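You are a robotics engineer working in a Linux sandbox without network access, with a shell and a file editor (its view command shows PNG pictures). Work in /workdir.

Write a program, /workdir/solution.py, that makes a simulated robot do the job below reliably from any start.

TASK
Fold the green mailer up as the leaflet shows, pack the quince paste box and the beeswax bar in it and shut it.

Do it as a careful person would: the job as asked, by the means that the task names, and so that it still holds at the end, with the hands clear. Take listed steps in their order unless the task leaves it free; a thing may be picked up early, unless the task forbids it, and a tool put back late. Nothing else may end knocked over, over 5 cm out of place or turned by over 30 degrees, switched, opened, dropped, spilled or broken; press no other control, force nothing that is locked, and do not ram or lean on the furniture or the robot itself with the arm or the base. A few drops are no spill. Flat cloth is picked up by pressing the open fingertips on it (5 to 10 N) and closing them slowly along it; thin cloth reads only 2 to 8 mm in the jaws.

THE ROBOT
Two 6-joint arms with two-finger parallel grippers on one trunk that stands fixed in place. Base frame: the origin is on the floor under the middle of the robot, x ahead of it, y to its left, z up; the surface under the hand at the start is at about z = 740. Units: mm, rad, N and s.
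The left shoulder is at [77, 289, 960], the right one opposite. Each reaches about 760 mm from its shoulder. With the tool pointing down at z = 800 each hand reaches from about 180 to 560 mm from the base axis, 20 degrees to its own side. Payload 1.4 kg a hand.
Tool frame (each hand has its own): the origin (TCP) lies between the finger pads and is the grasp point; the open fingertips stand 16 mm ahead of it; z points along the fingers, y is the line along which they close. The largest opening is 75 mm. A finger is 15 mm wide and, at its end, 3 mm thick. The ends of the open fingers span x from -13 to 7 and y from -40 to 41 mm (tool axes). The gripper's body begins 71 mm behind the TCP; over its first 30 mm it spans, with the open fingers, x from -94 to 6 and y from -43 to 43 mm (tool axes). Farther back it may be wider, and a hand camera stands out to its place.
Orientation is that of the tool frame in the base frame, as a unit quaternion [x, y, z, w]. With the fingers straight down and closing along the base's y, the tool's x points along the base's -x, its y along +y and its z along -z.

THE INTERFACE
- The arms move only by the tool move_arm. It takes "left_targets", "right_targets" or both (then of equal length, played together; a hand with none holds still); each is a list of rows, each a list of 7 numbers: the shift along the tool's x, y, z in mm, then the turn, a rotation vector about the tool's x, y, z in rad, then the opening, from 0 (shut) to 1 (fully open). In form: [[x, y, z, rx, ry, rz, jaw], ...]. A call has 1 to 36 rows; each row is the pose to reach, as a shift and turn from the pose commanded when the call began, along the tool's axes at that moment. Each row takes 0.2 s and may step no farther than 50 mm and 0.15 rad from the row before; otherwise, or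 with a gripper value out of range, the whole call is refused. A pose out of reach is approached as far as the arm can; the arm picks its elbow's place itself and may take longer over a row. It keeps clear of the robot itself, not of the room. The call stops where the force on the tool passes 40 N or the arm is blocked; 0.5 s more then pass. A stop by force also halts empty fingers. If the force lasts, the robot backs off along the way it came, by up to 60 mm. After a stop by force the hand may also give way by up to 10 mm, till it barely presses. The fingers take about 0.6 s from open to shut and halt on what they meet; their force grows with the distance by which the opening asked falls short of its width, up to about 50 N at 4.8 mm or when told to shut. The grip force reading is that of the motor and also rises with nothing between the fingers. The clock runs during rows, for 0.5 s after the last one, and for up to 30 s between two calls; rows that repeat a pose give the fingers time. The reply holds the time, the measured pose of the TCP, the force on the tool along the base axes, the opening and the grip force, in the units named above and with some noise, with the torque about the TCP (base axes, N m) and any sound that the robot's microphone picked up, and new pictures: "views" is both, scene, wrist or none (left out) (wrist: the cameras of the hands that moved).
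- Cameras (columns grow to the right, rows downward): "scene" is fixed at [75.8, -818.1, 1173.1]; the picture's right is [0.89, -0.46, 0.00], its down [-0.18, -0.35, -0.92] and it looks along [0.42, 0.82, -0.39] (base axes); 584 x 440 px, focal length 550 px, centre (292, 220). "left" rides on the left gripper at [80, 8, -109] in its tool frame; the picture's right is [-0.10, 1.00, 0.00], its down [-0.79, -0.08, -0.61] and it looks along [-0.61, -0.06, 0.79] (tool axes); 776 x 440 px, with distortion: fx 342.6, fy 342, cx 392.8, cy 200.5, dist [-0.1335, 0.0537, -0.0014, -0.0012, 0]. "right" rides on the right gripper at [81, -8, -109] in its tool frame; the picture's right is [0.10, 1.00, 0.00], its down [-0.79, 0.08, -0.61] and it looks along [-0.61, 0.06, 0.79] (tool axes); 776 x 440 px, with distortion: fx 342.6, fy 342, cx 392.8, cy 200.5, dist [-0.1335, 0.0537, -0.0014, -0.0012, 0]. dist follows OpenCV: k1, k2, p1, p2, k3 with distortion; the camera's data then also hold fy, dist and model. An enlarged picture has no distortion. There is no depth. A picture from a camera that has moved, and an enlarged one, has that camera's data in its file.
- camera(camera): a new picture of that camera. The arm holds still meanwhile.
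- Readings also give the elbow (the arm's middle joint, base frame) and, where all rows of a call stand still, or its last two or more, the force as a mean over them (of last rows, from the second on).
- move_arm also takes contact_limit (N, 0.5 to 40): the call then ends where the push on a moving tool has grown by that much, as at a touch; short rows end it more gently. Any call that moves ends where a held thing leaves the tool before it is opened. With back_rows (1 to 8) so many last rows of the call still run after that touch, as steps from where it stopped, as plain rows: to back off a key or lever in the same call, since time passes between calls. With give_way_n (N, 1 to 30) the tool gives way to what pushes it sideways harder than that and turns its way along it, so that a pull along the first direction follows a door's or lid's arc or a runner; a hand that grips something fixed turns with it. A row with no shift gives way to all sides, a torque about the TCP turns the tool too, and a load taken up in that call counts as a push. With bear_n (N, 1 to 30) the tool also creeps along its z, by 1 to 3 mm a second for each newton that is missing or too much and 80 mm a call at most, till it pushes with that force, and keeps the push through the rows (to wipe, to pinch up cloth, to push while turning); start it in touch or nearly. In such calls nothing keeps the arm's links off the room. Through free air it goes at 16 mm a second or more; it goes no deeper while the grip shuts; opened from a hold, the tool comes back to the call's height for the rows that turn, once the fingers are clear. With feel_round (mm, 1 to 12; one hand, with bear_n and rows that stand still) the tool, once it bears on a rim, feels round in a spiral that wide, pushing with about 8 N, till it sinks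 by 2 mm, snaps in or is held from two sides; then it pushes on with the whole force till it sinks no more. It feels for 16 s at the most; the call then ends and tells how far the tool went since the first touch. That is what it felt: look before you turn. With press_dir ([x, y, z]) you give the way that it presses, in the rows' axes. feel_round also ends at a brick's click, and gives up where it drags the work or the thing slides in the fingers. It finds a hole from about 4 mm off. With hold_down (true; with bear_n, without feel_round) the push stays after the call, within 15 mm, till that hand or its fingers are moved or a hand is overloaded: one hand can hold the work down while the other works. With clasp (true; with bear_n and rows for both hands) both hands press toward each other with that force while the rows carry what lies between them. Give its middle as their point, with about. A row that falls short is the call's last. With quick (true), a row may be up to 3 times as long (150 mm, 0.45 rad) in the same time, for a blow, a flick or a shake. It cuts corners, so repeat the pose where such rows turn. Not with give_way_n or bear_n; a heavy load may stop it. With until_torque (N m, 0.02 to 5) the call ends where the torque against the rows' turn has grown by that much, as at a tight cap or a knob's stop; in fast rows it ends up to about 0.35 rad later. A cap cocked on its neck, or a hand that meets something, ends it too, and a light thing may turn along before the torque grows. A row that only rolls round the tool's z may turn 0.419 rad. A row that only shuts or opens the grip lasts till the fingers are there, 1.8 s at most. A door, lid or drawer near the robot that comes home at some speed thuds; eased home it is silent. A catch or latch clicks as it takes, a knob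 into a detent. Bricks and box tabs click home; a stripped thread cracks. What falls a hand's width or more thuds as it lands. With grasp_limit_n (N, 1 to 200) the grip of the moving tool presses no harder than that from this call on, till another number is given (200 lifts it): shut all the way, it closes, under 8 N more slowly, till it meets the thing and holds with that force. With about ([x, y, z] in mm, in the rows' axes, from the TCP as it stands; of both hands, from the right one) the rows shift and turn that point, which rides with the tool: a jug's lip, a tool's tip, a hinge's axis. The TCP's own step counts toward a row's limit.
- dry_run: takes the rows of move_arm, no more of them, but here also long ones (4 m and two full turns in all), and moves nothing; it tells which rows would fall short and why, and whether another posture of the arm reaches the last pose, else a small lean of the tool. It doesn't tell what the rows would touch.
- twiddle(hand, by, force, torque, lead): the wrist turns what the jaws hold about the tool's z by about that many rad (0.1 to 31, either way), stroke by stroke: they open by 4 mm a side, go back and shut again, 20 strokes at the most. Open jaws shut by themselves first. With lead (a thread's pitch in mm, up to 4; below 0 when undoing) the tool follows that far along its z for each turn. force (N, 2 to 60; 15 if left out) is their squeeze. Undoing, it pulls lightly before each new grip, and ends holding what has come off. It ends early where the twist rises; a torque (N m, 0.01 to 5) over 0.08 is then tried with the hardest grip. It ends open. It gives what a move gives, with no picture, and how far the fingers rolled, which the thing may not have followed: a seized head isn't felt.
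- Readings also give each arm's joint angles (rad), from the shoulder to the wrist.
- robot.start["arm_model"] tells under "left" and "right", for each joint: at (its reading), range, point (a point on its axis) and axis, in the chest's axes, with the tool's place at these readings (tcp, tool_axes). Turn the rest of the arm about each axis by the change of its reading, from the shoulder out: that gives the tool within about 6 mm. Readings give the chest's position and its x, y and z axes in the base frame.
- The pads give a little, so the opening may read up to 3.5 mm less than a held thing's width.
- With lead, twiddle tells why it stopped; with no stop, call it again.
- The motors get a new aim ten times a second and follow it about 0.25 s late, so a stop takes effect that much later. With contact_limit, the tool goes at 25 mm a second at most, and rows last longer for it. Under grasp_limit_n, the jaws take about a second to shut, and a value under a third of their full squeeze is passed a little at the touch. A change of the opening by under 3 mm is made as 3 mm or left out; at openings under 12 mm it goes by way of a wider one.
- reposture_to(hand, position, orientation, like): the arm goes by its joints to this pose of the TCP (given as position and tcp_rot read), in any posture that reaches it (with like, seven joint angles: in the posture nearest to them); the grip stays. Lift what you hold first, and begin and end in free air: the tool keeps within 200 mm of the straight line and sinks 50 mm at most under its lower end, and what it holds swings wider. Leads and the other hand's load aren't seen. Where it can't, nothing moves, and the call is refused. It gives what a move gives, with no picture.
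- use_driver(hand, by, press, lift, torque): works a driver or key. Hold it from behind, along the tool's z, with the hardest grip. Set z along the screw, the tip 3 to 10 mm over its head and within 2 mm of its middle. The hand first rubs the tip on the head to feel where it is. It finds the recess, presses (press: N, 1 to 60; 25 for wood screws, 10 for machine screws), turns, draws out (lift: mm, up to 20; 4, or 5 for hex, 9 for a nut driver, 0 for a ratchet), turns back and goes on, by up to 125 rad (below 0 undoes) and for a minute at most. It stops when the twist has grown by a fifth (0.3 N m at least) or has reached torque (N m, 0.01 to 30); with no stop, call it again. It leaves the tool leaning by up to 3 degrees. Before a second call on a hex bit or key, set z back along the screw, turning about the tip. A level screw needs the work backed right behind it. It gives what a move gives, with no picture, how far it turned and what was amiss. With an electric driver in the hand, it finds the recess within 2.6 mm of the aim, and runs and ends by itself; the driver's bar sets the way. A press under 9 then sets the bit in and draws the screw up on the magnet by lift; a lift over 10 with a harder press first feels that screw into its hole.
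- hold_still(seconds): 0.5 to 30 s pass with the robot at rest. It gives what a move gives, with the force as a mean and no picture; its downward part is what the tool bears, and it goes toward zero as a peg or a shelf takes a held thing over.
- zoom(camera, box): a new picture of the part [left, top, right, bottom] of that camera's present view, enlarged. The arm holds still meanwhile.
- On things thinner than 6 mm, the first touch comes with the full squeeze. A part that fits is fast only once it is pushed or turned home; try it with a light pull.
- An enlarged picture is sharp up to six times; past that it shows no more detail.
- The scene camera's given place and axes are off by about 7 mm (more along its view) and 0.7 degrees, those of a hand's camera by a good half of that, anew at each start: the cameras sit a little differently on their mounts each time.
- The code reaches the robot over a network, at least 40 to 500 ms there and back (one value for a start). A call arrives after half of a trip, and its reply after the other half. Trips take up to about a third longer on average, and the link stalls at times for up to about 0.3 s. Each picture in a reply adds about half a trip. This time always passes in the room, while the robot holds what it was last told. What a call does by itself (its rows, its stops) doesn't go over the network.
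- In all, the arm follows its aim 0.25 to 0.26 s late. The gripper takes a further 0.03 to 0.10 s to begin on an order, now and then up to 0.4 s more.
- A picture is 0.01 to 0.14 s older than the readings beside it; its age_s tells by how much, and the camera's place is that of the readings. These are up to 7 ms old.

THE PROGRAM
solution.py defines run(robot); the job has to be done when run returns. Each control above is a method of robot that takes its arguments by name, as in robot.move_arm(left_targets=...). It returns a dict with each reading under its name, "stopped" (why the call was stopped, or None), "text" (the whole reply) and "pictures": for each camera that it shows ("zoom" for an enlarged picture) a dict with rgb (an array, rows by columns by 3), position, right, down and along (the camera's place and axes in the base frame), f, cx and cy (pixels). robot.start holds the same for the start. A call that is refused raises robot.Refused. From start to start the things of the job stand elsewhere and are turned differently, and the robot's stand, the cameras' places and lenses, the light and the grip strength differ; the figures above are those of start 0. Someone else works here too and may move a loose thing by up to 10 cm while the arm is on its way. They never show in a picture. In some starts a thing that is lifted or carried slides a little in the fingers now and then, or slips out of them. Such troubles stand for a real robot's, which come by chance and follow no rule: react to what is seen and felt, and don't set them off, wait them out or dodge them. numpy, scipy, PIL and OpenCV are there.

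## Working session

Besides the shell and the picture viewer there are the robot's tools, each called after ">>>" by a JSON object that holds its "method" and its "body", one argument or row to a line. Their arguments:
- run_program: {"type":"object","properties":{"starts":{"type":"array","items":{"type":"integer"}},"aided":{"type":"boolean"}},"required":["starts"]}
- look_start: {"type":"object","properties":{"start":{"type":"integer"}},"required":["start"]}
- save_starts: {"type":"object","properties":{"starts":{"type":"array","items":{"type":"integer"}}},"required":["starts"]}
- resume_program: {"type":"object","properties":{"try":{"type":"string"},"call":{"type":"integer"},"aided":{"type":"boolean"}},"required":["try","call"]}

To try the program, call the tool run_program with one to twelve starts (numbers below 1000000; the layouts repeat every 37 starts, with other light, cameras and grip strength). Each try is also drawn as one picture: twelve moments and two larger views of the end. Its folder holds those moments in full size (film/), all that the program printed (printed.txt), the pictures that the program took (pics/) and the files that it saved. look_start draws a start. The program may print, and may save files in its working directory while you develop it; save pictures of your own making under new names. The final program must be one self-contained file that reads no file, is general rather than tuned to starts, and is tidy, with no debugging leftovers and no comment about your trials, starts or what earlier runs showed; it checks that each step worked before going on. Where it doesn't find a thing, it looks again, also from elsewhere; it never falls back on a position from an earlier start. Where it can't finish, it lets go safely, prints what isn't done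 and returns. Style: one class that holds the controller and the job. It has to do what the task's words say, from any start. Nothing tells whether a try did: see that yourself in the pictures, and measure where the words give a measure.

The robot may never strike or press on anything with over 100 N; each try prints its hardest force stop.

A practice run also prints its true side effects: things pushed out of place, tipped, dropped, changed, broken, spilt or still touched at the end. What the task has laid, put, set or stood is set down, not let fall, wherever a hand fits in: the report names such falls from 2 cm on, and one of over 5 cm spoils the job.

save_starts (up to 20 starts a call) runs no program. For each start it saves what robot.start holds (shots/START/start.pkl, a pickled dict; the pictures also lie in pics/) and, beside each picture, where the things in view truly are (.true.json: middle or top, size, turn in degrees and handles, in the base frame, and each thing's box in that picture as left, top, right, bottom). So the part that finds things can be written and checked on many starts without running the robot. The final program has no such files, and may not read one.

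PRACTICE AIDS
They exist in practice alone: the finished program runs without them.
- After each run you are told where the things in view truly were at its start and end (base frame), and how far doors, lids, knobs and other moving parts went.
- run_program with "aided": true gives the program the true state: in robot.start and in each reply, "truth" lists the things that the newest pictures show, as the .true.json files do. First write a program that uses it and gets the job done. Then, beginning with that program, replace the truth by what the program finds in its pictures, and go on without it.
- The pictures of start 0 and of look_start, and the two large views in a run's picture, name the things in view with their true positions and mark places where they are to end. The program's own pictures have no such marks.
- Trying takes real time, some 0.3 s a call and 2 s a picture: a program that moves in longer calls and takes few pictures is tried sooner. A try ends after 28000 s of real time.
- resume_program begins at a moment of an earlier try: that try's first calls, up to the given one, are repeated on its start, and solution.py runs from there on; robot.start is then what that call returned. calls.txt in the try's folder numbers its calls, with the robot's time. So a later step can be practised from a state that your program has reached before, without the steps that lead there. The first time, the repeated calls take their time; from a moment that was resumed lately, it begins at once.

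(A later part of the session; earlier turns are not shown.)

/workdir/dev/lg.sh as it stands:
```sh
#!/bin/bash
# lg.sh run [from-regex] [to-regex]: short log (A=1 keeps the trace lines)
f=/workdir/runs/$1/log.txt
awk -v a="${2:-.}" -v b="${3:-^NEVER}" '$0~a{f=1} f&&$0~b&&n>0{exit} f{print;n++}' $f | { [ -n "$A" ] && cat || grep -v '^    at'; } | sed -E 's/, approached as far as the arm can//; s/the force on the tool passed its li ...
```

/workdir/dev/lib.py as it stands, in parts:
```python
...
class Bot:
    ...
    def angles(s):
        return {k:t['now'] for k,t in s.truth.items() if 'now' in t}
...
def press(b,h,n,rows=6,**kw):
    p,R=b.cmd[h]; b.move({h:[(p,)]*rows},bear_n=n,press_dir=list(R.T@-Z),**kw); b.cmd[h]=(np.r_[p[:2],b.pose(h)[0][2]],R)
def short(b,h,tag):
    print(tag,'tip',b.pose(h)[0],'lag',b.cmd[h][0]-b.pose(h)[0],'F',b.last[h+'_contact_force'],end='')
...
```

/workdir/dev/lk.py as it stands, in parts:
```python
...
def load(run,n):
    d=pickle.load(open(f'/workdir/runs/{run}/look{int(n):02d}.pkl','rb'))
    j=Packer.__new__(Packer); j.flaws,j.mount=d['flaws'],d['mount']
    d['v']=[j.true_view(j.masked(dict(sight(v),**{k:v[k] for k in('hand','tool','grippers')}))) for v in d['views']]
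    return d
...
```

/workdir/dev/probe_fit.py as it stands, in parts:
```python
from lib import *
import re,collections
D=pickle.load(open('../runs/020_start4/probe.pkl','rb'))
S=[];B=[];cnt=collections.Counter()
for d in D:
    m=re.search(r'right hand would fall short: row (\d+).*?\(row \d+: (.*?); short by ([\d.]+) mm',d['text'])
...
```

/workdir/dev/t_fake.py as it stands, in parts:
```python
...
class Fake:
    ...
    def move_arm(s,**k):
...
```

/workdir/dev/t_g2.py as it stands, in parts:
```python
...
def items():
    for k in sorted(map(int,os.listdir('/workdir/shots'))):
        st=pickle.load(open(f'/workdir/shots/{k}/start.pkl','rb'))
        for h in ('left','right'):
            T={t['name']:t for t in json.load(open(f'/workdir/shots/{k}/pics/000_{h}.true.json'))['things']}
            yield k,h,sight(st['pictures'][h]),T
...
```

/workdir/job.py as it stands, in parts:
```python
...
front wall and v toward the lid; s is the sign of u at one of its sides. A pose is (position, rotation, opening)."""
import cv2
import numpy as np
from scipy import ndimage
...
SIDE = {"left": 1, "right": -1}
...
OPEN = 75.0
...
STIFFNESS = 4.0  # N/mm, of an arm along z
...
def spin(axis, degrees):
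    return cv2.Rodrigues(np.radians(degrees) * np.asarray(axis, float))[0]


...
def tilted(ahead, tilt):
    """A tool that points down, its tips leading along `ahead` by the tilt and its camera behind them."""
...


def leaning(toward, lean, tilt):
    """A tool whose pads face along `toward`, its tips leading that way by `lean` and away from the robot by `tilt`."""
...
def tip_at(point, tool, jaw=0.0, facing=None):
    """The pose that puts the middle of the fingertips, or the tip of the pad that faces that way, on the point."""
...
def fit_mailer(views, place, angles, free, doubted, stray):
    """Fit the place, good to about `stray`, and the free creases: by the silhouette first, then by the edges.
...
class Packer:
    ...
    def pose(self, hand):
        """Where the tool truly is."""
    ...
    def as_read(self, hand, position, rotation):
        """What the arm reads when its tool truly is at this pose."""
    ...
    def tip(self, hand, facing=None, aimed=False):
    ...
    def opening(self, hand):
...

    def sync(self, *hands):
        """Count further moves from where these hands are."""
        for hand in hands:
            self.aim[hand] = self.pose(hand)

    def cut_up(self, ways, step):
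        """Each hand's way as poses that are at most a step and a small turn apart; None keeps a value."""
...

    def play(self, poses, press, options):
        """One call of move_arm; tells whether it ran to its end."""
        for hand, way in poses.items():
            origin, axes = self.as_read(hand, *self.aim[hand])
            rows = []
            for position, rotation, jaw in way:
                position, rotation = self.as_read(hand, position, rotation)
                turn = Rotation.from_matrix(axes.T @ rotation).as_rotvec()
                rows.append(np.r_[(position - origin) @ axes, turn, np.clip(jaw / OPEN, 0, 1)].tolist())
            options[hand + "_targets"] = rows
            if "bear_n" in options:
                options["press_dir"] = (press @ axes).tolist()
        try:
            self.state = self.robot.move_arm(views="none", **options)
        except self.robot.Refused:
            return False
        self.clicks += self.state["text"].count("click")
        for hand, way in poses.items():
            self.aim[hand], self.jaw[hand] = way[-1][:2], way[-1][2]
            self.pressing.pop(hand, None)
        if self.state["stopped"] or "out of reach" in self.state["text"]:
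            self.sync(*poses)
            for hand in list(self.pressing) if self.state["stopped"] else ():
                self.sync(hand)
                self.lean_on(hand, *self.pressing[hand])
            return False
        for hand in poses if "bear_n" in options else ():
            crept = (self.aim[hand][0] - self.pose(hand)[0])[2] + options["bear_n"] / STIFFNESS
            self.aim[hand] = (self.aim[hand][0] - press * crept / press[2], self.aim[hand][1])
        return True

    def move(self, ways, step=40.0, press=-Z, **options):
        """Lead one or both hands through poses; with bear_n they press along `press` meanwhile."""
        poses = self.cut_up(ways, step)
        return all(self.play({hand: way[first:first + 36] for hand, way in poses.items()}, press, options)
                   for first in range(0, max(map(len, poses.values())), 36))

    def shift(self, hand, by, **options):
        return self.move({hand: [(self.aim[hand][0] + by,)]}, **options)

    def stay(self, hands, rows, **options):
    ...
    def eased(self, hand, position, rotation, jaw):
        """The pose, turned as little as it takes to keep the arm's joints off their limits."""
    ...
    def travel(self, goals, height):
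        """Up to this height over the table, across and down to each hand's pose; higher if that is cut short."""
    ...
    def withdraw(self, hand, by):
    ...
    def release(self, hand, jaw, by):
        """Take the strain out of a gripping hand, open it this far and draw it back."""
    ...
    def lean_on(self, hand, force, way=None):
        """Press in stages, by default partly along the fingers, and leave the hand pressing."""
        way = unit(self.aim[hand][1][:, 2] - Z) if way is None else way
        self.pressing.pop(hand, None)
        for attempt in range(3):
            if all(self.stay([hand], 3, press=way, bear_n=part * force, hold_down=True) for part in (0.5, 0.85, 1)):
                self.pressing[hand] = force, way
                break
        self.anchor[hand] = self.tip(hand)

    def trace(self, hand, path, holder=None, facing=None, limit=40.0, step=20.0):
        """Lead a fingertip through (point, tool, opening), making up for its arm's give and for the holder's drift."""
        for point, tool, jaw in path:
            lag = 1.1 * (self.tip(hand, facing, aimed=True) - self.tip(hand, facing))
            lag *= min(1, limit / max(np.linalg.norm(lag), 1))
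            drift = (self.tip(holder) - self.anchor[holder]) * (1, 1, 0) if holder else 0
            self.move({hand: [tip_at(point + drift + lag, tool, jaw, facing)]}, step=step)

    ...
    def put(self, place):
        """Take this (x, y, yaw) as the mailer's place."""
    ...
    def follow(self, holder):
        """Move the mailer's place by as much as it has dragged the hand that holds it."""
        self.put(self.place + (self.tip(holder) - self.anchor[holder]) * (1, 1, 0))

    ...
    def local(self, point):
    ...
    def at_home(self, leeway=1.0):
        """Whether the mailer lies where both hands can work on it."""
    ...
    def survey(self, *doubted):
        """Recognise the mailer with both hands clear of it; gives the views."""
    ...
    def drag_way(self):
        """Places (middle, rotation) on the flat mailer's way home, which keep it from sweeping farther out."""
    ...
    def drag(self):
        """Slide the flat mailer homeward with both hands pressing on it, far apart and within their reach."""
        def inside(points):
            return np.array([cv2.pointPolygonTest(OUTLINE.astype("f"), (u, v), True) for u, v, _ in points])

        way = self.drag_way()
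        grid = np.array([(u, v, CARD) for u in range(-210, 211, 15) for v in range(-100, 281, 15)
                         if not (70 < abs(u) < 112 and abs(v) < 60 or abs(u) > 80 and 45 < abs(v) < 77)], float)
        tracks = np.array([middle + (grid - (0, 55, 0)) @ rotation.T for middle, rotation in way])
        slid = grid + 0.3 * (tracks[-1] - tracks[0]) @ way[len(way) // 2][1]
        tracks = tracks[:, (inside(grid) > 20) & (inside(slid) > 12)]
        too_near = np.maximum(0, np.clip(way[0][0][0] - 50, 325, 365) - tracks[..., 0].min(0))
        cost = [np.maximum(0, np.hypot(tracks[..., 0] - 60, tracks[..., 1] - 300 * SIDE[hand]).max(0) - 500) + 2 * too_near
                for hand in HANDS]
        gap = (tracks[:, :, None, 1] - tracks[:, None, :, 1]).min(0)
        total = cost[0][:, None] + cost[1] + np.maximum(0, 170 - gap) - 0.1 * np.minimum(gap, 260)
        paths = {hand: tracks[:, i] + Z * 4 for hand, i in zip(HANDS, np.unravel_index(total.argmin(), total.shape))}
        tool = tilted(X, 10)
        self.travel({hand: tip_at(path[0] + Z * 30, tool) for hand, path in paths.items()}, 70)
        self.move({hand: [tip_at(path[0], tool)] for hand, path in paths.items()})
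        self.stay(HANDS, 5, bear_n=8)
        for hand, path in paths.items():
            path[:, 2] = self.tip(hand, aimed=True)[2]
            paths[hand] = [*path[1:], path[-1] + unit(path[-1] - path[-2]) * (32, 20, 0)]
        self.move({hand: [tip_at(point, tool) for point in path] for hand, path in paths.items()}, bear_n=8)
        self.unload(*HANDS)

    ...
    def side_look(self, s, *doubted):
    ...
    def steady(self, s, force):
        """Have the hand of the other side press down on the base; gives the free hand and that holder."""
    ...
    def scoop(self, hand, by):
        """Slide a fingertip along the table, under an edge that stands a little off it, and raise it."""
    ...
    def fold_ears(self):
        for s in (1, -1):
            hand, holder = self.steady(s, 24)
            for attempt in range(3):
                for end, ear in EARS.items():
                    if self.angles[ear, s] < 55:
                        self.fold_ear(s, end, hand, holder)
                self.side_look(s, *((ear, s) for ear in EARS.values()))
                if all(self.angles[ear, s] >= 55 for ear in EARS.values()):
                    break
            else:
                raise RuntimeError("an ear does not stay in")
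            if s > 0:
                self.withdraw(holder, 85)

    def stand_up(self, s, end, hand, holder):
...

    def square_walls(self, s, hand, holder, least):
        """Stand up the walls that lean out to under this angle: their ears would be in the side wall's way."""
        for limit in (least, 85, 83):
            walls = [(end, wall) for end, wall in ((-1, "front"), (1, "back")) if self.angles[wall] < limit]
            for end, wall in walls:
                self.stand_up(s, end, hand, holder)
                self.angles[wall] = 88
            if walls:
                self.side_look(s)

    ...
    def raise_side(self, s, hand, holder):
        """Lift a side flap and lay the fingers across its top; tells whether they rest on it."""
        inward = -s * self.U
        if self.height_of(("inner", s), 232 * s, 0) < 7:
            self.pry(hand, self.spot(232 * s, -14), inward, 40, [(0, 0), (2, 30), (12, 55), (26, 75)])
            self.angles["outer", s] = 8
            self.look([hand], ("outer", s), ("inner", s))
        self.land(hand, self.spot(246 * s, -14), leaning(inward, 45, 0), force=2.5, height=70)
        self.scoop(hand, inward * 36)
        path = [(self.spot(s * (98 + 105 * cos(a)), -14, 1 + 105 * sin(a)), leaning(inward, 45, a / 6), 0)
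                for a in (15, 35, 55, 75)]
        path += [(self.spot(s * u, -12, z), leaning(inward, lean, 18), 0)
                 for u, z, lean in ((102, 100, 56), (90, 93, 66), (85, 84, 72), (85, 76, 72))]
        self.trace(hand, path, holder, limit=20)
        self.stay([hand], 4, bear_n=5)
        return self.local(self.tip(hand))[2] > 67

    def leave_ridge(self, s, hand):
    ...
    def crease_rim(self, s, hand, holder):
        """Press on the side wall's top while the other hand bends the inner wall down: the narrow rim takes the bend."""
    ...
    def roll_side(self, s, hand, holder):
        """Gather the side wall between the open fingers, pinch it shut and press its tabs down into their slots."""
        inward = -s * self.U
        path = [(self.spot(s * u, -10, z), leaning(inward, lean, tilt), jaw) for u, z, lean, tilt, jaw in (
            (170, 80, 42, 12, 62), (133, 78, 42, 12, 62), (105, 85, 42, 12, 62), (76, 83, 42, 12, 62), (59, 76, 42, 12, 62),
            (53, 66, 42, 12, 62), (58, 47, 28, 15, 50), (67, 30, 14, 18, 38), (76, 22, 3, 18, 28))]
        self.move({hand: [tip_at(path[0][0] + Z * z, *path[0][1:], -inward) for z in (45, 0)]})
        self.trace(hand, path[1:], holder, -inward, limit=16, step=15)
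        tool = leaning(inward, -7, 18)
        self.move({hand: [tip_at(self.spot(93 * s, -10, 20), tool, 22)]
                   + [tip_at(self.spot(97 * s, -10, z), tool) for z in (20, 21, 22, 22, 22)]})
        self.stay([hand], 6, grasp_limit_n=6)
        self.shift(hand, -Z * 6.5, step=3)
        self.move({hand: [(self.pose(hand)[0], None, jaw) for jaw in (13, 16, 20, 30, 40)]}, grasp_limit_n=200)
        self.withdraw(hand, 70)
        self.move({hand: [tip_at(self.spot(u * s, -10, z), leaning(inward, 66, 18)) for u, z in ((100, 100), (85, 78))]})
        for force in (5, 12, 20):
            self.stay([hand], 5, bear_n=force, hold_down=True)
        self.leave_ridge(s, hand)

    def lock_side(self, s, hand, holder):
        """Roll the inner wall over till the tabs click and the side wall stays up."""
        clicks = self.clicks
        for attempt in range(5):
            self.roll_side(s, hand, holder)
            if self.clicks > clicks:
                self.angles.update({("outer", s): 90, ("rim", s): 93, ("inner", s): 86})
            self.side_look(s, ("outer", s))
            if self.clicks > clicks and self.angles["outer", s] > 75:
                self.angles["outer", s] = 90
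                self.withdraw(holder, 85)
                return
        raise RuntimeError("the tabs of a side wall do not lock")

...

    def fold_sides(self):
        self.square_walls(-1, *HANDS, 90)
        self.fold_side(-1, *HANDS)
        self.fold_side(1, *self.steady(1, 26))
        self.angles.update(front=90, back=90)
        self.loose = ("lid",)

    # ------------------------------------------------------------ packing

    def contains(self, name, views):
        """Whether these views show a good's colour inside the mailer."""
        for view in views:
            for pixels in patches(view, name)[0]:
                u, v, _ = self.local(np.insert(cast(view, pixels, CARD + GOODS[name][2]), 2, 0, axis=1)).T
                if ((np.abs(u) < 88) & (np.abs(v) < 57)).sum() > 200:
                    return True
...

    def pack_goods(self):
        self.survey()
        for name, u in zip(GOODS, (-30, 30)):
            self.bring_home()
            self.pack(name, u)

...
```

```bash
cd /workdir; cp job.py dev/job_074.py; grep -c "==== roll_side" runs/07[34]_*/log.txt | tr '\n' ' '; echo; grep -c "==== raise_side" runs/07[34]_*/log.txt | cut -d: -f2 | tr '\n' ' '; python3 - <<'EOF'
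s=open('job.py').read()
def rep(a,b,n=1):
    global s
    assert s.count(a)==n,(s.count(a),a)
    s=s.replace(a,b)
def cut(a,b,new):
    global s
    i,j=s.index(a),s.index(b); assert i<j
    s=s[:i]+new+s[j:]
rep('import cv2\n','import re\n\nimport cv2\n')
cut('    def play(self','    def shift(self','''    def play(self, poses, press, options):
        """One call of move_arm; tells whether it ran to its end."""
        for hand, way in poses.items():
            origin, axes = self.as_read(hand, *self.aim[hand])
            rows = []
            for position, rotation, jaw in way:
                position, rotation = self.as_read(hand, position, rotation)
                turn = Rotation.from_matrix(axes.T @ rotation).as_rotvec()
                rows.append(np.r_[(position - origin) @ axes, turn, np.clip(jaw / OPEN, 0, 1)].tolist())
            options[hand + "_targets"] = rows
            if "bear_n" in options:
                options["press_dir"] = (press @ axes).tolist()
        try:
            self.state = self.robot.move_arm(views="none", **options)
        except self.robot.Refused:
            self.state = dict(self.state, stopped=None)
            return False
        self.clicks += self.state["text"].count("click")
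        for hand, way in poses.items():
            self.aim[hand], self.jaw[hand] = way[-1][:2], way[-1][2]
            self.pressing.pop(hand, None)
        if self.state["stopped"] or "out of reach" in self.state["text"]:
            self.sync(*poses)
            return False
        for hand in poses if "bear_n" in options else ():
            crept = (self.aim[hand][0] - self.pose(hand)[0])[2] + options["bear_n"] / STIFFNESS
            self.aim[hand] = (self.aim[hand][0] - press * crept / press[2], self.aim[hand][1])
        return True

    def move(self, ways, step=40.0, press=-Z, **options):
        """Lead one or both hands through poses, pressing along `press` with bear_n; tells whether they got to the end.

        A stop ends the push of a hand that holds the work down, so it is renewed; if that hand caused it, the move goes on."""
        jolts = 0
        while ways:
            poses, done = self.cut_up(ways, step), 36
            drifts = {hand: self.drift(hand) for hand in self.pressing if hand not in ways}
            if not self.play({hand: way[:36] for hand, way in poses.items()}, press, dict(options)):
                if not self.state["stopped"]:
                    return False
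                cause = re.search(r"row (\\d+) \\((\\w+) hand", self.state["text"])
                for hand, drift in drifts.items():
                    self.sync(hand)
                    self.lean_on(hand, *self.pressing[hand])
                    self.anchor[hand] -= drift
                if not cause or cause[2] in ways or (jolts := jolts + 1) > 3:
                    return False
                done = min(int(cause[1]), *map(len, poses.values())) - 1
            ways = {hand: way[done:] for hand, way in poses.items() if way[done:]}
        return True

''')
rep('''    def sync(self, *hands):''','''    def drift(self, holder):
        """How far the mailer has dragged the hand that holds it."""
        return (self.tip(holder) - self.anchor[holder]) * (1, 1, 0)

    def sync(self, *hands):''')
rep('''            drift = (self.tip(holder) - self.anchor[holder]) * (1, 1, 0) if holder else 0
            self.move({hand: [tip_at(point + drift + lag, tool, jaw, facing)]}, step=step)''','''            self.move({hand: [tip_at(point + lag + (self.drift(holder) if holder else 0), tool, jaw, facing)]}, step=step)''')
rep('''        """Move the mailer's place by as much as it has dragged the hand that holds it."""
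        self.put(self.place + (self.tip(holder) - self.anchor[holder]) * (1, 1, 0))''','''        self.put(self.place + self.drift(holder))''')
rep('''        self.sync(hand)
        self.shift(hand, -self.aim[hand][1][:, 2] * by, step=20)
''','''        """Draw a hand back along its fingers, leaning it outward if that is cut short."""
        self.sync(hand)
        position, rotation = self.aim[hand]
        goal = position - rotation[:, 2] * by
        for lean in (0, 10, 20):
            self.move({hand: [(goal, spin(X, -lean * SIDE[hand]) @ rotation)]}, step=20)
            if np.linalg.norm(self.aim[hand][0] - goal) < 0.3 * by:
                break
''')
rep('''        for attempt in range(3):
            if all(self.stay([hand], 3, press=way, bear_n=part * force, hold_down=True) for part in (0.5, 0.85, 1)):
                self.pressing[hand] = force, way
                break
''','''        for push in force * np.array([1, 0.9, 0.8, 0.7, 0.55]):
            if all(self.stay([hand], 3, press=way, bear_n=part * push, hold_down=True) for part in (0.5, 0.85, 1)):
                self.pressing[hand] = push, way
                break
''')
# drag
rep('''        tool = tilted(X, 10)
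        self.travel({hand: tip_at(path[0] + Z * 30, tool) for hand, path in paths.items()}, 70)
        self.move({hand: [tip_at(path[0], tool)] for hand, path in paths.items()})
''','''        self.travel({hand: onto(hand, path[0] + Z * 30) for hand, path in paths.items()}, 70)
        self.move({hand: [onto(hand, path[0])] for hand, path in paths.items()})
''')
rep('''        self.move({hand: [tip_at(point, tool) for point in path] for hand, path in paths.items()}, bear_n=8)''','''        self.move({hand: [onto(hand, point) for point in path] for hand, path in paths.items()}, bear_n=8)''')
rep('''        way = self.drag_way()
        grid =''','''        def onto(hand, point):
            return tip_at(point, self.eased(hand, *tip_at(point, tilted(X, 10)))[1])

        way = self.drag_way()
        grid =''')
# ears
rep('''            if s > 0:
                self.withdraw(holder, 85)
''','''            self.withdraw(holder, 85)
''')
rep('''    def square_walls(self, s, hand, holder, least):
        """Stand up the walls that lean out to under this angle: their ears would be in the side wall's way."""
        for limit in (least, 85, 83):''','''    def square_walls(self, s, hand, holder):
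        """Stand up the walls that lean out: their ears would be in the side wall's way."""
        for limit in (90, 85, 83):''')
rep('''force=2.5, height=70)
        self.scoop(hand, inward * 36)''','''force=2.5, height=70)
        if self.opening(hand) > 1.5:
            self.release(hand, 50, 80)
            return False
        self.scoop(hand, inward * 36)''')
rep('''        return self.local(self.tip(hand))[2] > 67
''','''        if self.local(self.tip(hand))[2] > 67 and np.linalg.norm(self.drift(holder)) < 30:
            return True
        self.leave_ridge(s, hand)
        return False
''')
rep('''        """Gather the side wall between the open fingers, pinch it shut and press its tabs down into their slots."""''','''        """Gather the side wall between the open fingers, pinch it shut and press it down; tells whether it bore that."""''')
rep('''        self.move({hand: [(self.pose(hand)[0], None, jaw) for jaw in (13, 16, 20, 30, 40)]}, grasp_limit_n=200)
''','''        self.move({hand: [(self.pose(hand)[0], leaning(inward, lean, 18), jaw)
                          for jaw, lean in ((13, -7), (16, -7), (20, -7), (30, -5), (40, 2))]}, grasp_limit_n=200)
''')
rep('''            self.stay([hand], 5, bear_n=force, hold_down=True)
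        self.leave_ridge(s, hand)
''','''            self.stay([hand], 5, bear_n=force, hold_down=True)
        height = self.local(self.tip(hand))[2]
        self.leave_ridge(s, hand)
        return height > 57
''')
cut('    def lock_side(self','    # ------------------------------------------------------------ packing','''    def lock_side(self, s, hand, holder, clicks):
        """Roll the inner wall over; tells whether the side wall bears a push and there have been more clicks."""
        for attempt in range(3):
            if self.roll_side(s, hand, holder) and self.clicks > clicks:
                self.angles.update({("outer", s): 90, ("rim", s): 93, ("inner", s): 86})
                return True
            if not (self.side_look(s) and self.at_home(2.5)):
                break
        return False

    def fold_side(self, s):
        clicks = self.clicks
        for attempt in range(5):
            hand, holder = self.steady(s, 26)
            if s < 0 and self.angles.get(("outer", s), 0) < 5:
                self.square_walls(s, hand, holder)
            locked = self.raise_side(s, hand, holder)
            if locked:
                self.crease_rim(s, hand, holder)
                locked = self.lock_side(s, hand, holder, clicks)
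            self.withdraw(holder, 85)
            self.survey(("outer", s), *[("inner", s)] * (not locked))
            if locked and self.angles["outer", s] > 75:
                self.angles["outer", s] = 90
                return
        raise RuntimeError("a side wall does not lock")

    def fold_sides(self):
        for s in (-1, 1):
            self.fold_side(s)
        self.angles.update(front=90, back=90)
        self.loose = ("lid",)

''')
rep('''    def pack_goods(self):
        self.survey()
''','''    def pack_goods(self):
''')
open('job.py','w').write(s)
EOF
python3 dev/t_fake.py | tail -12; cat dev/t_fake.py | head -60
```

```text
runs/073_start0/log.txt:2 runs/073_start1/log.txt:2 runs/073_start10/log.txt:3 runs/073_start11/log.txt:2 runs/073_start13/log.txt:2 runs/073_start5/log.txt:3 runs/073_start6/log.txt:2 runs/073_start8/log.txt:2 runs/074_start12/log.txt:2 runs/074_start14/log.txt:2 runs/074_start15/log.txt:2 runs/074_start16/log.txt:0 runs/074_start17/log.txt:3 runs/074_start18/log.txt:2 runs/074_start19/log.txt:2 runs/074_start2/log.txt:2 runs/074_start3/log.txt:2 runs/074_start42/log.txt:3 runs/074_start7/log.txt:6 runs/074_start9/log.txt:2 
2 2 2 3 2 2 2 2 2 2 2 0 2 2 2 2 2 2 2 2 fold the wings 395 calls 683 s 69 pics
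shut the lid 422 calls 747 s 72 pics
clear a place for the mailer 27 calls 47 s 6 pics
fold the front wall 57 calls 94 s 10 pics
fold the back wall 87 calls 161 s 15 pics
turn the mailer 102 calls 188 s 19 pics
fold the ears 156 calls 280 s 25 pics
fold the side walls 280 calls 495 s 38 pics
pack the goods 316 calls 554 s 54 pics
crease the tuck flap 343 calls 597 s 59 pics
fold the wings 395 calls 683 s 69 pics
shut the lid 422 calls 746 s 72 pics
import sys,pickle,numpy as np
sys.path.insert(0,'/workdir')
import job
from job import *
st=pickle.load(open('/workdir/shots/2/start.pkl','rb'))
class Fake:
    class Refused(Exception): pass
    def __init__(s):
        s.start=dict(st); s.s=dict(st,stopped=None,text=''); s.n=0; s.rows=0; s.pics=0; s.grip=None; s.worst=[]
    def move_arm(s,**k):
        s.n+=1; s.s=dict(s.s,text='click')
        L=[len(k[h+'_targets']) for h in HANDS if h+'_targets' in k]; assert len(set(L))==1 and L[0]<=36,L; s.rows+=L[0]
        for h in HANDS:
            r=k.get(h+'_targets')
            if not r: continue
            r=np.array(r); assert np.isfinite(r).all()
            d=np.diff(np.vstack([np.zeros(7),r]),axis=0); R=Rotation.from_rotvec(np.vstack([np.zeros(3),r[:,3:6]]))
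            assert np.linalg.norm(d[:,:3],axis=1).max()<50 and (R[:-1].inv()*R[1:]).magnitude().max()<0.15,(np.linalg.norm(d[:,:3],axis=1).max(),(R[:-1].inv()*R[1:]).magnitude().max())
            R0=Rotation.from_quat(s.s[h+'_tcp_rot']); p0=np.array(s.s[h+'_position'])
            m=min(slack(h,p0+R0.apply(x[:3]),(R0*Rotation.from_rotvec(x[3:6])).as_matrix()) for x in r)
            if m<-0.03:
                f=sys._getframe(); names=[]
                while f: names.append(f.f_code.co_name); f=f.f_back
                print('   slack',h,round(m,2),[n for n in names if n not in('move_arm','play','<genexpr>','move','<module>','work','run')])
            s.s[h+'_position']=(p0+R0.apply(r[-1,:3])).tolist(); s.s[h+'_tcp_rot']=(R0*Rotation.from_rotvec(r[-1,3:6])).as_quat().tolist()
            s.s[h+'_opening']=max(r[-1,6]*75,5)
        return s.s
    def hold_still(s,seconds): s.rows+=seconds*5; return s.s
    def camera(s,camera): s.pics+=1; return dict(s.s,pictures=st['pictures'])
class T(Packer):
    def calibrate(s):
        s.put(s.P0); return [],True
    def recognise(s,views,*d):
        if getattr(s,'dragged',0): s.put(s.home); s.dragged=0
        if 'tuck' in d and 'wing' in str(s.angles): s.angles.setdefault('tuck',0)
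        for k in d: s.angles.setdefault(k,0)
        if getattr(s,'bent',0) and s.angles['tuck']==0: s.angles['tuck']=50
        if d==('lid','tuck') and s.angles['lid']==10: s.angles['lid']=20
        return True
    def bend_tuck(s): super().bend_tuck(); s.bent=1
    def drag(s): super().drag(); s.dragged=1
    def view(s,h): s.robot.pics+=1; return None
    def holds(s,h,n): return True
    def seat(s,*a): return 6,0,0
    def contains(s,*a): return True
    def raise_side(s,*a): super().raise_side(*a); return True
    def find_good(s,name,views=()): return G[name],20.
G={'quince paste box':np.array([400,250,740.]),'beeswax bar':np.array([420,-300,740.])}
cur=[None]
def sg(views,name,floor=0):
    return (1,cur[0] if cur[0] is not None else G[name],cur[1])
job.spot_good=sg
_t=Packer.take
def take(s,name,point,yaw,tilts):
    cur[:]=[point,yaw]; return _t(s,name,point,yaw,tilts)
T.take=take
for P0 in ([420,-50,30],[400,30,150]):
    r=Fake(); j=T(r); j.P0=np.array(P0,float); job.search_blank=lambda v:j.place
    for what,f in j.steps():
        f(); print(what,r.n,'calls',round(r.rows*.2+r.n*.8),'s',r.pics,'pics')
```

```bash
cd /workdir/dev; cat > t_lock.py <<'EOF'
import glob,sys
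from lk import *
for run in sorted(glob.glob('/workdir/runs/07[34]_*')):
    run=run.split('/')[-1]
    for f in sorted(glob.glob(f'/workdir/runs/{run}/look*.pkl')):
        d=pickle.load(open(f,'rb'))
        if d['tag']!='pack_goods': continue
        d=load(run,f[-6:-4]); out=[]
        for s in (1,-1):
            free=['front','back','lid',('outer',s)]
            r=fit_mailer(d['v'],*d['before'],free,[('outer',s)],12); out.append(f"{r[0]:.2f} {r[2]['outer',s]:.0f}({d['angles']['outer',s]:.0f})")
        print(run,out)
EOF
python3 t_lock.py; cd ..; for r in 073_start10 073_start5 074_start42; do dev/lg.sh $r '==== fold_sides' '==== pack_goods' | grep -E "====|traced|click|roll_side" | cut -c1-110 | awk '/roll_side/,0' | head -24; done
```

```text
073_start0 ['0.91 91(90)', '0.90 90(90)']
073_start1 ['0.91 89(90)', '0.91 89(90)']
073_start10 ['0.90 90(90)', '0.90 90(90)']
073_start11 ['0.84 95(90)', '0.86 96(90)']
073_start13 ['0.86 94(90)', '0.84 96(90)']
073_start5 ['0.80 89(90)', '0.79 92(90)']
073_start6 ['0.92 90(90)', '0.92 89(90)']
073_start8 ['0.84 93(90)', '0.86 89(90)']
074_start12 ['0.79 96(90)', '0.83 96(90)']
074_start14 ['0.84 96(90)', '0.84 92(90)']
074_start15 ['0.87 89(90)', '0.87 89(90)']
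074_start17 ['0.52 47(50)', '0.49 97(90)']
074_start18 ['0.90 90(90)', '0.90 90(90)']
074_start19 ['0.89 91(90)', '0.88 91(90)']
074_start2 ['0.87 95(90)', '0.85 95(90)']
074_start3 ['0.90 90(90)', '0.91 90(90)']
074_start42 ['0.77 97(90)', '0.75 93(90)']
074_start9 ['0.85 91(90)', '0.85 88(90)']
==== roll_side -1 left right call 286 t430
  #296 traced off [-1,-5,-1] Lo=90 Lr=99 Li=59 Lfe=90
  roll_side l [-91,-9,23] lag [-6,-1,-1] F [-7,3,9] open 23.1
  roll_side l [-85,-10,74] lag [0,0,-1] F [-1,-2,7] open 0.0
  roll_side l [-84,-10,71] lag [-1,0,-4] F [-3,-2,12] open 0.0
  roll_side l [-81,-10,69] lag [-4,0,-7] F [-4,-1,18] open 0.0
==== roll_side -1 left right call 309 t464
  #319 traced off [-1,-4,0] Lo=89 Lr=87 Li=72 back=85
  roll_side l [-98,-7,23] lag [1,-3,-1] F [-9,-3,10] open 10.8
  !! 322 481.6 ['heard: click,click']
  roll_side l [-81,-11,70] lag [-4,1,-2] F [-2,-3,6] open 0.0
  roll_side l [-80,-11,67] lag [-5,1,-4] F [-6,-2,12] open 0.0
  roll_side l [-79,-12,66] lag [-6,2,-7] F [-10,-2,19] open 0.0
==== steady 1 26 call 333 t501
==== fold_side 1 right left call 342 t513
==== raise_side 1 right left call 342 t513
==== crease_rim 1 right left call 364 t545
==== roll_side 1 right left call 383 t573
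  #393 traced off [-3,0,-2] Ro=89 Rfe=90 Ri=60 Rr=98
  roll_side r [93,-8,24] lag [4,-2,-2] F [8,1,7] open 9.9
  !! 396 591.8 ['heard: click,click']
  roll_side r [84,-10,69] lag [1,0,-2] F [1,-3,6] open 0.0
  roll_side r [81,-10,67] lag [4,0,-4] F [7,-3,12] open 0.0
  roll_side r [80,-11,65] lag [5,1,-7] F [11,-3,19] open 0.0
==== roll_side -1 left right call 285 t450
  #295 traced off [2,-1,-1] Li=62 front=91 Lfe=90 Lr=97 Lo=90
  roll_side l [-94,-8,23] lag [-3,-2,-1] F [-7,0,8] open 10.2
  !! 298 468.8 ['heard: click,click']
  roll_side l [-81,-11,69] lag [-4,1,-1] F [-1,-2,6] open 0.0
  roll_side l [-80,-11,68] lag [-5,1,-4] F [-5,-2,11] open 0.0
  roll_side l [-78,-12,65] lag [-7,2,-7] F [-9,-2,18] open 0.0
==== steady 1 26 call 309 t489
==== fold_side 1 right left call 318 t501
==== raise_side 1 right left call 318 t501
==== crease_rim 1 right left call 343 t539
==== roll_side 1 right left call 362 t568
  #372 traced off [-5,-1,-2] Ri=59 Rr=98 Ro=89
  roll_side r [88,-8,24] lag [9,-2,-2] F [6,1,8] open 21.8
  roll_side r [84,-10,73] lag [1,0,-1] F [2,0,5] open 0.0
  roll_side r [82,-10,71] lag [3,0,-4] F [4,-3,12] open 0.0
  roll_side r [79,-11,70] lag [6,1,-7] F [7,-3,18] open 0.0
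==== roll_side 1 right left call 385 t605
  #395 traced off [-1,1,0] Ri=78 Rr=82 Ro=89 Rbe=89 Rw=-2
  roll_side r [95,-8,22] lag [2,-2,0] F [5,2,7] open 10.2
  !! 402 633.0 ['heard: click,click']
  roll_side r [84,-11,71] lag [1,1,-2] F [1,-3,5] open 0.0
  roll_side r [82,-11,69] lag [3,1,-4] F [6,-3,11] open 0.0
  roll_side r [81,-12,67] lag [4,2,-7] F [12,-4,20] open 0.0
==== roll_side -1 left right call 269 t495
  #279 traced off [-6,-2,2] Li=58 Lr=99 Lo=90 back=87
  roll_side l [-89,-9,24] lag [-8,-1,-2] F [-6,3,10] open 23.4
  roll_side l [-85,-12,69] lag [0,2,-1] F [-2,-1,5] open 0.0
  roll_side l [-83,-12,67] lag [-2,2,-4] F [-4,-1,11] open 0.0
  roll_side l [-81,-12,65] lag [-4,2,-7] F [-4,0,17] open 0.0
==== roll_side -1 left right call 292 t535
  #302 traced off [-4,-1,0] Li=72 Lr=85 Lo=89
  roll_side l [-94,-9,23] lag [-3,-1,-1] F [-6,3,7] open 9.6
  !! 305 557.4 ['heard: click,click']
  roll_side l [-84,-11,67] lag [-1,1,-1] F [-1,-4,5] open 0.0
  roll_side l [-82,-11,65] lag [-3,1,-4] F [-5,-4,11] open 0.0
  roll_side l [-81,-11,62] lag [-4,1,-7] F [-7,-1,18] open 0.0
==== steady 1 26 call 316 t580
==== fold_side 1 right left call 325 t595
==== raise_side 1 right left call 325 t595
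==== crease_rim 1 right left call 347 t633
==== roll_side 1 right left call 366 t667
  #376 traced off [-4,0,-2] Ri=60 Rr=99 Ro=90
  roll_side r [91,-6,24] lag [0,0,0] F [3,1,4] open 9.0
  !! 386 701.7 ['heard: click,click']
  roll_side r [84,-12,70] lag [1,2,-2] F [2,-2,4] open 0.0
  roll_side r [83,-12,68] lag [2,2,-4] F [7,-3,11] open 0.0
  roll_side r [81,-12,66] lag [4,2,-7] F [10,-4,18] open 0.0
```

>>> {"method": "run_program", "body": {
  "starts": [7,16,17,37,38,41,43,45,47,48,50,53],
  "aided": true
}}

```text
start 7: the program ran to its end; ended at 936 s after 636 calls; force stops 0; side effects: none; picture: runs/075_start7/film.png
truly, at the start (base frame, mm): green mailer middle [444.0, 126.0, 741.0], turned -132.0 degrees; quince paste box middle [657.0, 319.0, 749.0], turned -84.0 degrees; green mailer inside top [447.0, 124.0, 743.0], turned -132.0 degrees; beeswax bar middle [538.0, -228.0, 749.0], turned -136.0 degrees; green mailer right inner wall middle [309.0, -25.0, 741.0], turned to 0.0 degrees (shut 90.0, open 0.0); green mailer front wall middle [376.0, 187.0, 741.0], turned to 0.0 degrees (shut 90.0, open 0.0); green mailer right wall top middle [333.0, 2.0, 741.0], turned to 0.0 degrees (shut 90.0, open 0.0); green mailer right outer wall middle [357.0, 28.0, 741.0], turned to -0.0 degrees (shut 90.0, open 0.0); green mailer right back ear middle [430.0, -24.0, 741.0], turned to 0.0 degrees (shut 90.0, open 0.0); green mailer right front ear middle [296.0, 96.0, 741.0], turned to -0.0 degrees (shut 90.0, open 0.0); green mailer left front ear middle [457.0, 277.0, 741.0], turned to -0.0 degrees (shut 90.0, open 0.0); green mailer right lid wing middle [506.0, -78.0, 741.0], turned to 0.0 degrees (shut 90.0, open 0.0); green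 mailer left outer wall middle [531.0, 224.0, 741.0], turned to -0.0 degrees (shut 90.0, open 0.0); green mailer left wall top middle [555.0, 251.0, 741.0], turned to 0.0 degrees (shut 90.0, open 0.0); green mailer back wall middle [512.0, 65.0, 741.0], turned to -0.0 degrees (shut 90.0, open 0.0); green mailer left inner wall middle [578.0, 277.0, 741.0], turned to 0.0 degrees (shut 90.0, open 0.0)
truly, at the end (base frame, mm): green mailer middle [444.0, -1.0, 741.0], turned -87.0 degrees; green mailer right wall top middle [449.0, -96.0, 806.0], turned to 93.4 degrees (shut 90.0, open 0.0); green mailer right outer wall middle [449.0, -99.0, 774.0], turned to 89.6 degrees (shut 90.0, open 0.0); green mailer left wall top middle [438.0, 94.0, 806.0], turned to 92.2 degrees (shut 90.0, open 0.0); green mailer right inner wall middle [449.0, -92.0, 774.0], turned to 86.0 degrees (shut 90.0, open 0.0); green mailer right lid wing middle [450.0, -85.0, 780.0], turned to 95.4 degrees (shut 90.0, open 0.0); green mailer left outer wall middle [438.0, 98.0, 774.0], turned to 89.6 degrees (shut 90.0, open 0.0); green mailer left inner wall middle [438.0, 90.0, 774.0], turned to 87.2 degrees (shut 90.0, open 0.0); green mailer left lid wing middle [440.0, 85.0, 780.0], turned to 93.8 degrees (shut 90.0, open 0.0); green mailer front wall middle [384.0, -4.0, 774.0], turned to 89.4 degrees (shut 90.0, open 0.0); green mailer tuck flap middle [387.0, -4.0, 773.0], turned to 88.1 degrees (shut 90.0, open 0.0); green mailer lid middle [444.0, -1.0, 804.0], turned to 91.5 degrees (shut 90.0, open 0.0); green mailer back wall middle [502.0, 3.0, 774.0], turned to 90.8 degrees (shut 90.0, open 0.0)
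truly, parts that move: green mailer right inner wall turns from 90 (shut) to 0 (open) degrees: 0 at the start, -0.1 to 112.3 on the way, 86 at the end; green mailer front wall turns from 90 (shut) to 0 (open) degrees: 0 at the start, 0 to 150.2 on the way, 89.4 at the end; green mailer right wall top turns from 90 (shut) to 0 (open) degrees: 0 at the start, -1.4 to 99.1 on the way, 93.4 at the end; green mailer right outer wall turns from 90 (shut) to 0 (open) degrees: -0 at the start, -0.7 to 90.5 on the way, 89.6 at the end; green mailer right back ear turns from 90 (shut) to 0 (open) degrees: 0 at the start, -50.5 to 159.1 on the way, 89.5 at the end; green mailer right front ear turns from 90 (shut) to 0 (open) degrees: -0 at the start, -36.3 to 158.4 on the way, 89.5 at the end; green mailer left front ear turns from 90 (shut) to 0 (open) degrees: -0 at the start, -36.3 to 154.5 on the way, 89.5 at the end; green mailer right lid wing turns from 90 (shut) to 0 (open) degrees: 0 at the start, -1.5 to 172 on the way, 95.4 at the end

start 16: the program ran to its end; ended at 886 s after 625 calls; force stops 0; side effects: none; picture: runs/075_start16/film.png
truly, at the start (base frame, mm): green mailer middle [513.0, -86.0, 741.0], turned 139.0 degrees; quince paste box middle [369.0, 291.0, 749.0], turned 55.0 degrees; green mailer inside top [511.0, -89.0, 743.0], turned 139.0 degrees; beeswax bar middle [591.0, -377.0, 749.0], turned 52.0 degrees; green mailer right inner wall middle [360.0, 47.0, 741.0], turned to 0.0 degrees (shut 90.0, open 0.0); green mailer right wall top middle [387.0, 24.0, 741.0], turned to 0.0 degrees (shut 90.0, open 0.0); green mailer right lid wing middle [310.0, -150.0, 741.0], turned to 0.0 degrees (shut 90.0, open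 0.0); green mailer right outer wall middle [414.0, 0.0, 741.0], turned to -0.0 degrees (shut 90.0, open 0.0); green mailer right back ear middle [363.0, -74.0, 741.0], turned to 0.0 degrees (shut 90.0, open 0.0); green mailer right front ear middle [481.0, 62.0, 741.0], turned to -0.0 degrees (shut 90.0, open 0.0); green mailer lid middle [395.0, -223.0, 741.0], turned to -0.0 degrees (shut 90.0, open 0.0); green mailer tuck flap middle [338.0, -288.0, 741.0], turned to -0.0 degrees (shut 90.0, open 0.0); green mailer back wall middle [453.0, -155.0, 741.0], turned to -0.0 degrees (shut 90.0, open 0.0); green mailer left lid wing middle [478.0, -296.0, 741.0], turned to 0.0 degrees (shut 90.0, open 0.0); green mailer front wall middle [573.0, -16.0, 741.0], turned to 0.0 degrees (shut 90.0, open 0.0); green mailer left back ear middle [546.0, -233.0, 741.0], turned to 0.0 degrees (shut 90.0, open 0.0)
truly, at the end (base frame, mm): green mailer middle [416.0, 7.0, 741.0], turned -91.0 degrees; green mailer left wall top middle [418.0, 102.0, 806.0], turned to 92.8 degrees (shut 90.0, open 0.0); green mailer left outer wall middle [418.0, 106.0, 774.0], turned to 89.6 degrees (shut 90.0, open 0.0); green mailer right wall top middle [415.0, -88.0, 806.0], turned to 93.3 degrees (shut 90.0, open 0.0); green mailer left inner wall middle [418.0, 99.0, 774.0], turned to 86.5 degrees (shut 90.0, open 0.0); green mailer left lid wing middle [419.0, 92.0, 780.0], turned to 94.8 degrees (shut 90.0, open 0.0); green mailer right outer wall middle [415.0, -91.0, 774.0], turned to 89.6 degrees (shut 90.0, open 0.0); green mailer right inner wall middle [415.0, -84.0, 774.0], turned to 86.1 degrees (shut 90.0, open 0.0); green mailer right lid wing middle [416.0, -77.0, 780.0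], turned to 95.4 degrees (shut 90.0, open 0.0); green mailer front wall middle [357.0, 8.0, 774.0], turned to 89.4 degrees (shut 90.0, open 0.0); green mailer tuck flap middle [360.0, 8.0, 773.0], turned to 88.1 degrees (shut 90.0, open 0.0); green mailer lid middle [417.0, 7.0, 804.0], turned to 91.5 degrees (shut 90.0, open 0.0); green mailer back wall middle [475.0, 6.0, 774.0], turned to 90.8 degrees (shut 90.0, open 0.0)
truly, parts that move: green mailer right inner wall turns from 90 (shut) to 0 (open) degrees: 0 at the start, -0.2 to 111.2 on the way, 86.1 at the end; green mailer right wall top turns from 90 (shut) to 0 (open) degrees: 0 at the start, -0.2 to 98.9 on the way, 93.3 at the end; green mailer right lid wing turns from 90 (shut) to 0 (open) degrees: 0 at the start, -1.5 to 172 on the way, 95.4 at the end; green mailer right outer wall turns from 90 (shut) to 0 (open) degrees: -0 at the start, -0 to 90.5 on the way, 89.6 at the end; green mailer right back ear turns from 90 (shut) to 0 (open) degrees: 0 at the start, -27 to 158.6 on the way, 89.5 at the end; green mailer right front ear turns from 90 (shut) to 0 (open) degrees: -0 at the start, -62.4 to 155 on the way, 89.5 at the end; green mailer lid turns from 90 (shut) to 0 (open) degrees: -0 at the start, -29.8 to 91.5 on the way, 91.5 at the end; green mailer tuck flap turns from 90 (shut) to 0 (open) degrees: -0 at the start, -0.9 to 113.9 on the way, 88.1 at the end

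start 17: the program ran to its end; ended at 853 s after 603 calls; force stops 1, the hardest at 40 N; side effects: none; picture: runs/075_start17/film.png
truly, at the start (base frame, mm): green mailer middle [386.0, 92.0, 741.0], turned -62.0 degrees; quince paste box middle [417.0, 376.0, 749.0], turned 7.0 degrees; green mailer inside top [389.0, 94.0, 743.0], turned -62.0 degrees; beeswax bar middle [510.0, -211.0, 749.0], turned -64.0 degrees; green mailer left wall top middle [309.0, 240.0, 741.0], turned to 0.0 degrees (shut 90.0, open 0.0); green mailer left inner wall middle [292.0, 271.0, 741.0], turned to 0.0 degrees (shut 90.0, open 0.0); green mailer left outer wall middle [325.0, 208.0, 741.0], turned to -0.0 degrees (shut 90.0, open 0.0); green mailer left back ear middle [410.0, 241.0, 741.0], turned to 0.0 degrees (shut 90.0, open 0.0); green mailer left lid wing middle [496.0, 275.0, 741.0], turned to 0.0 degrees (shut 90.0, open 0.0); green mailer left front ear middle [250.0, 158.0, 741.0], turned to -0.0 degrees (shut 90.0, open 0.0); green mailer back wall middle [467.0, 134.0, 741.0], turned to -0.0 degrees (shut 90.0, open 0.0); green mailer lid middle [547.0, 176.0, 741.0], turned to -0.0 degrees (shut 90.0, open 0.0); green mailer front wall middle [305.0, 50.0, 741.0], turned to 0.0 degrees (shut 90.0, open 0.0); green mailer tuck flap middle [623.0, 216.0, 741.0], turned to -0.0 degrees (shut 90.0, open 0.0); green mailer right back ear middle [522.0, 26.0, 741.0], turned to 0.0 degrees (shut 90.0, open 0.0); green mailer right outer wall middle [446.0, -24.0, 741.0], turned to -0.0 degrees (shut 90.0, open 0.0)
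truly, at the end (base frame, mm): green mailer middle [426.0, 4.0, 741.0], turned -90.0 degrees; green mailer left wall top middle [426.0, 99.0, 806.0], turned to 92.2 degrees (shut 90.0, open 0.0); green mailer right wall top middle [427.0, -91.0, 806.0], turned to 93.0 degrees (shut 90.0, open 0.0); green mailer left outer wall middle [426.0, 103.0, 774.0], turned to 89.6 degrees (shut 90.0, open 0.0); green mailer left inner wall middle [426.0, 96.0, 774.0], turned to 87.2 degrees (shut 90.0, open 0.0); green mailer right outer wall middle [427.0, -94.0, 774.0], turned to 89.6 degrees (shut 90.0, open 0.0); green mailer left lid wing middle [427.0, 90.0, 780.0], turned to 94.0 degrees (shut 90.0, open 0.0); green mailer right inner wall middle [427.0, -87.0, 774.0], turned to 86.3 degrees (shut 90.0, open 0.0); green mailer right lid wing middle [428.0, -80.0, 780.0], turned to 95.4 degrees (shut 90.0, open 0.0); green mailer lid middle [427.0, 4.0, 804.0], turned to 91.5 degrees (shut 90.0, open 0.0); green mailer front wall middle [367.0, 4.0, 774.0], turned to 89.5 degrees (shut 90.0, open 0.0); green mailer tuck flap middle [370.0, 4.0, 773.0], turned to 88.1 degrees (shut 90.0, open 0.0); green mailer back wall middle [485.0, 5.0, 774.0], turned to 90.8 degrees (shut 90.0, open 0.0)
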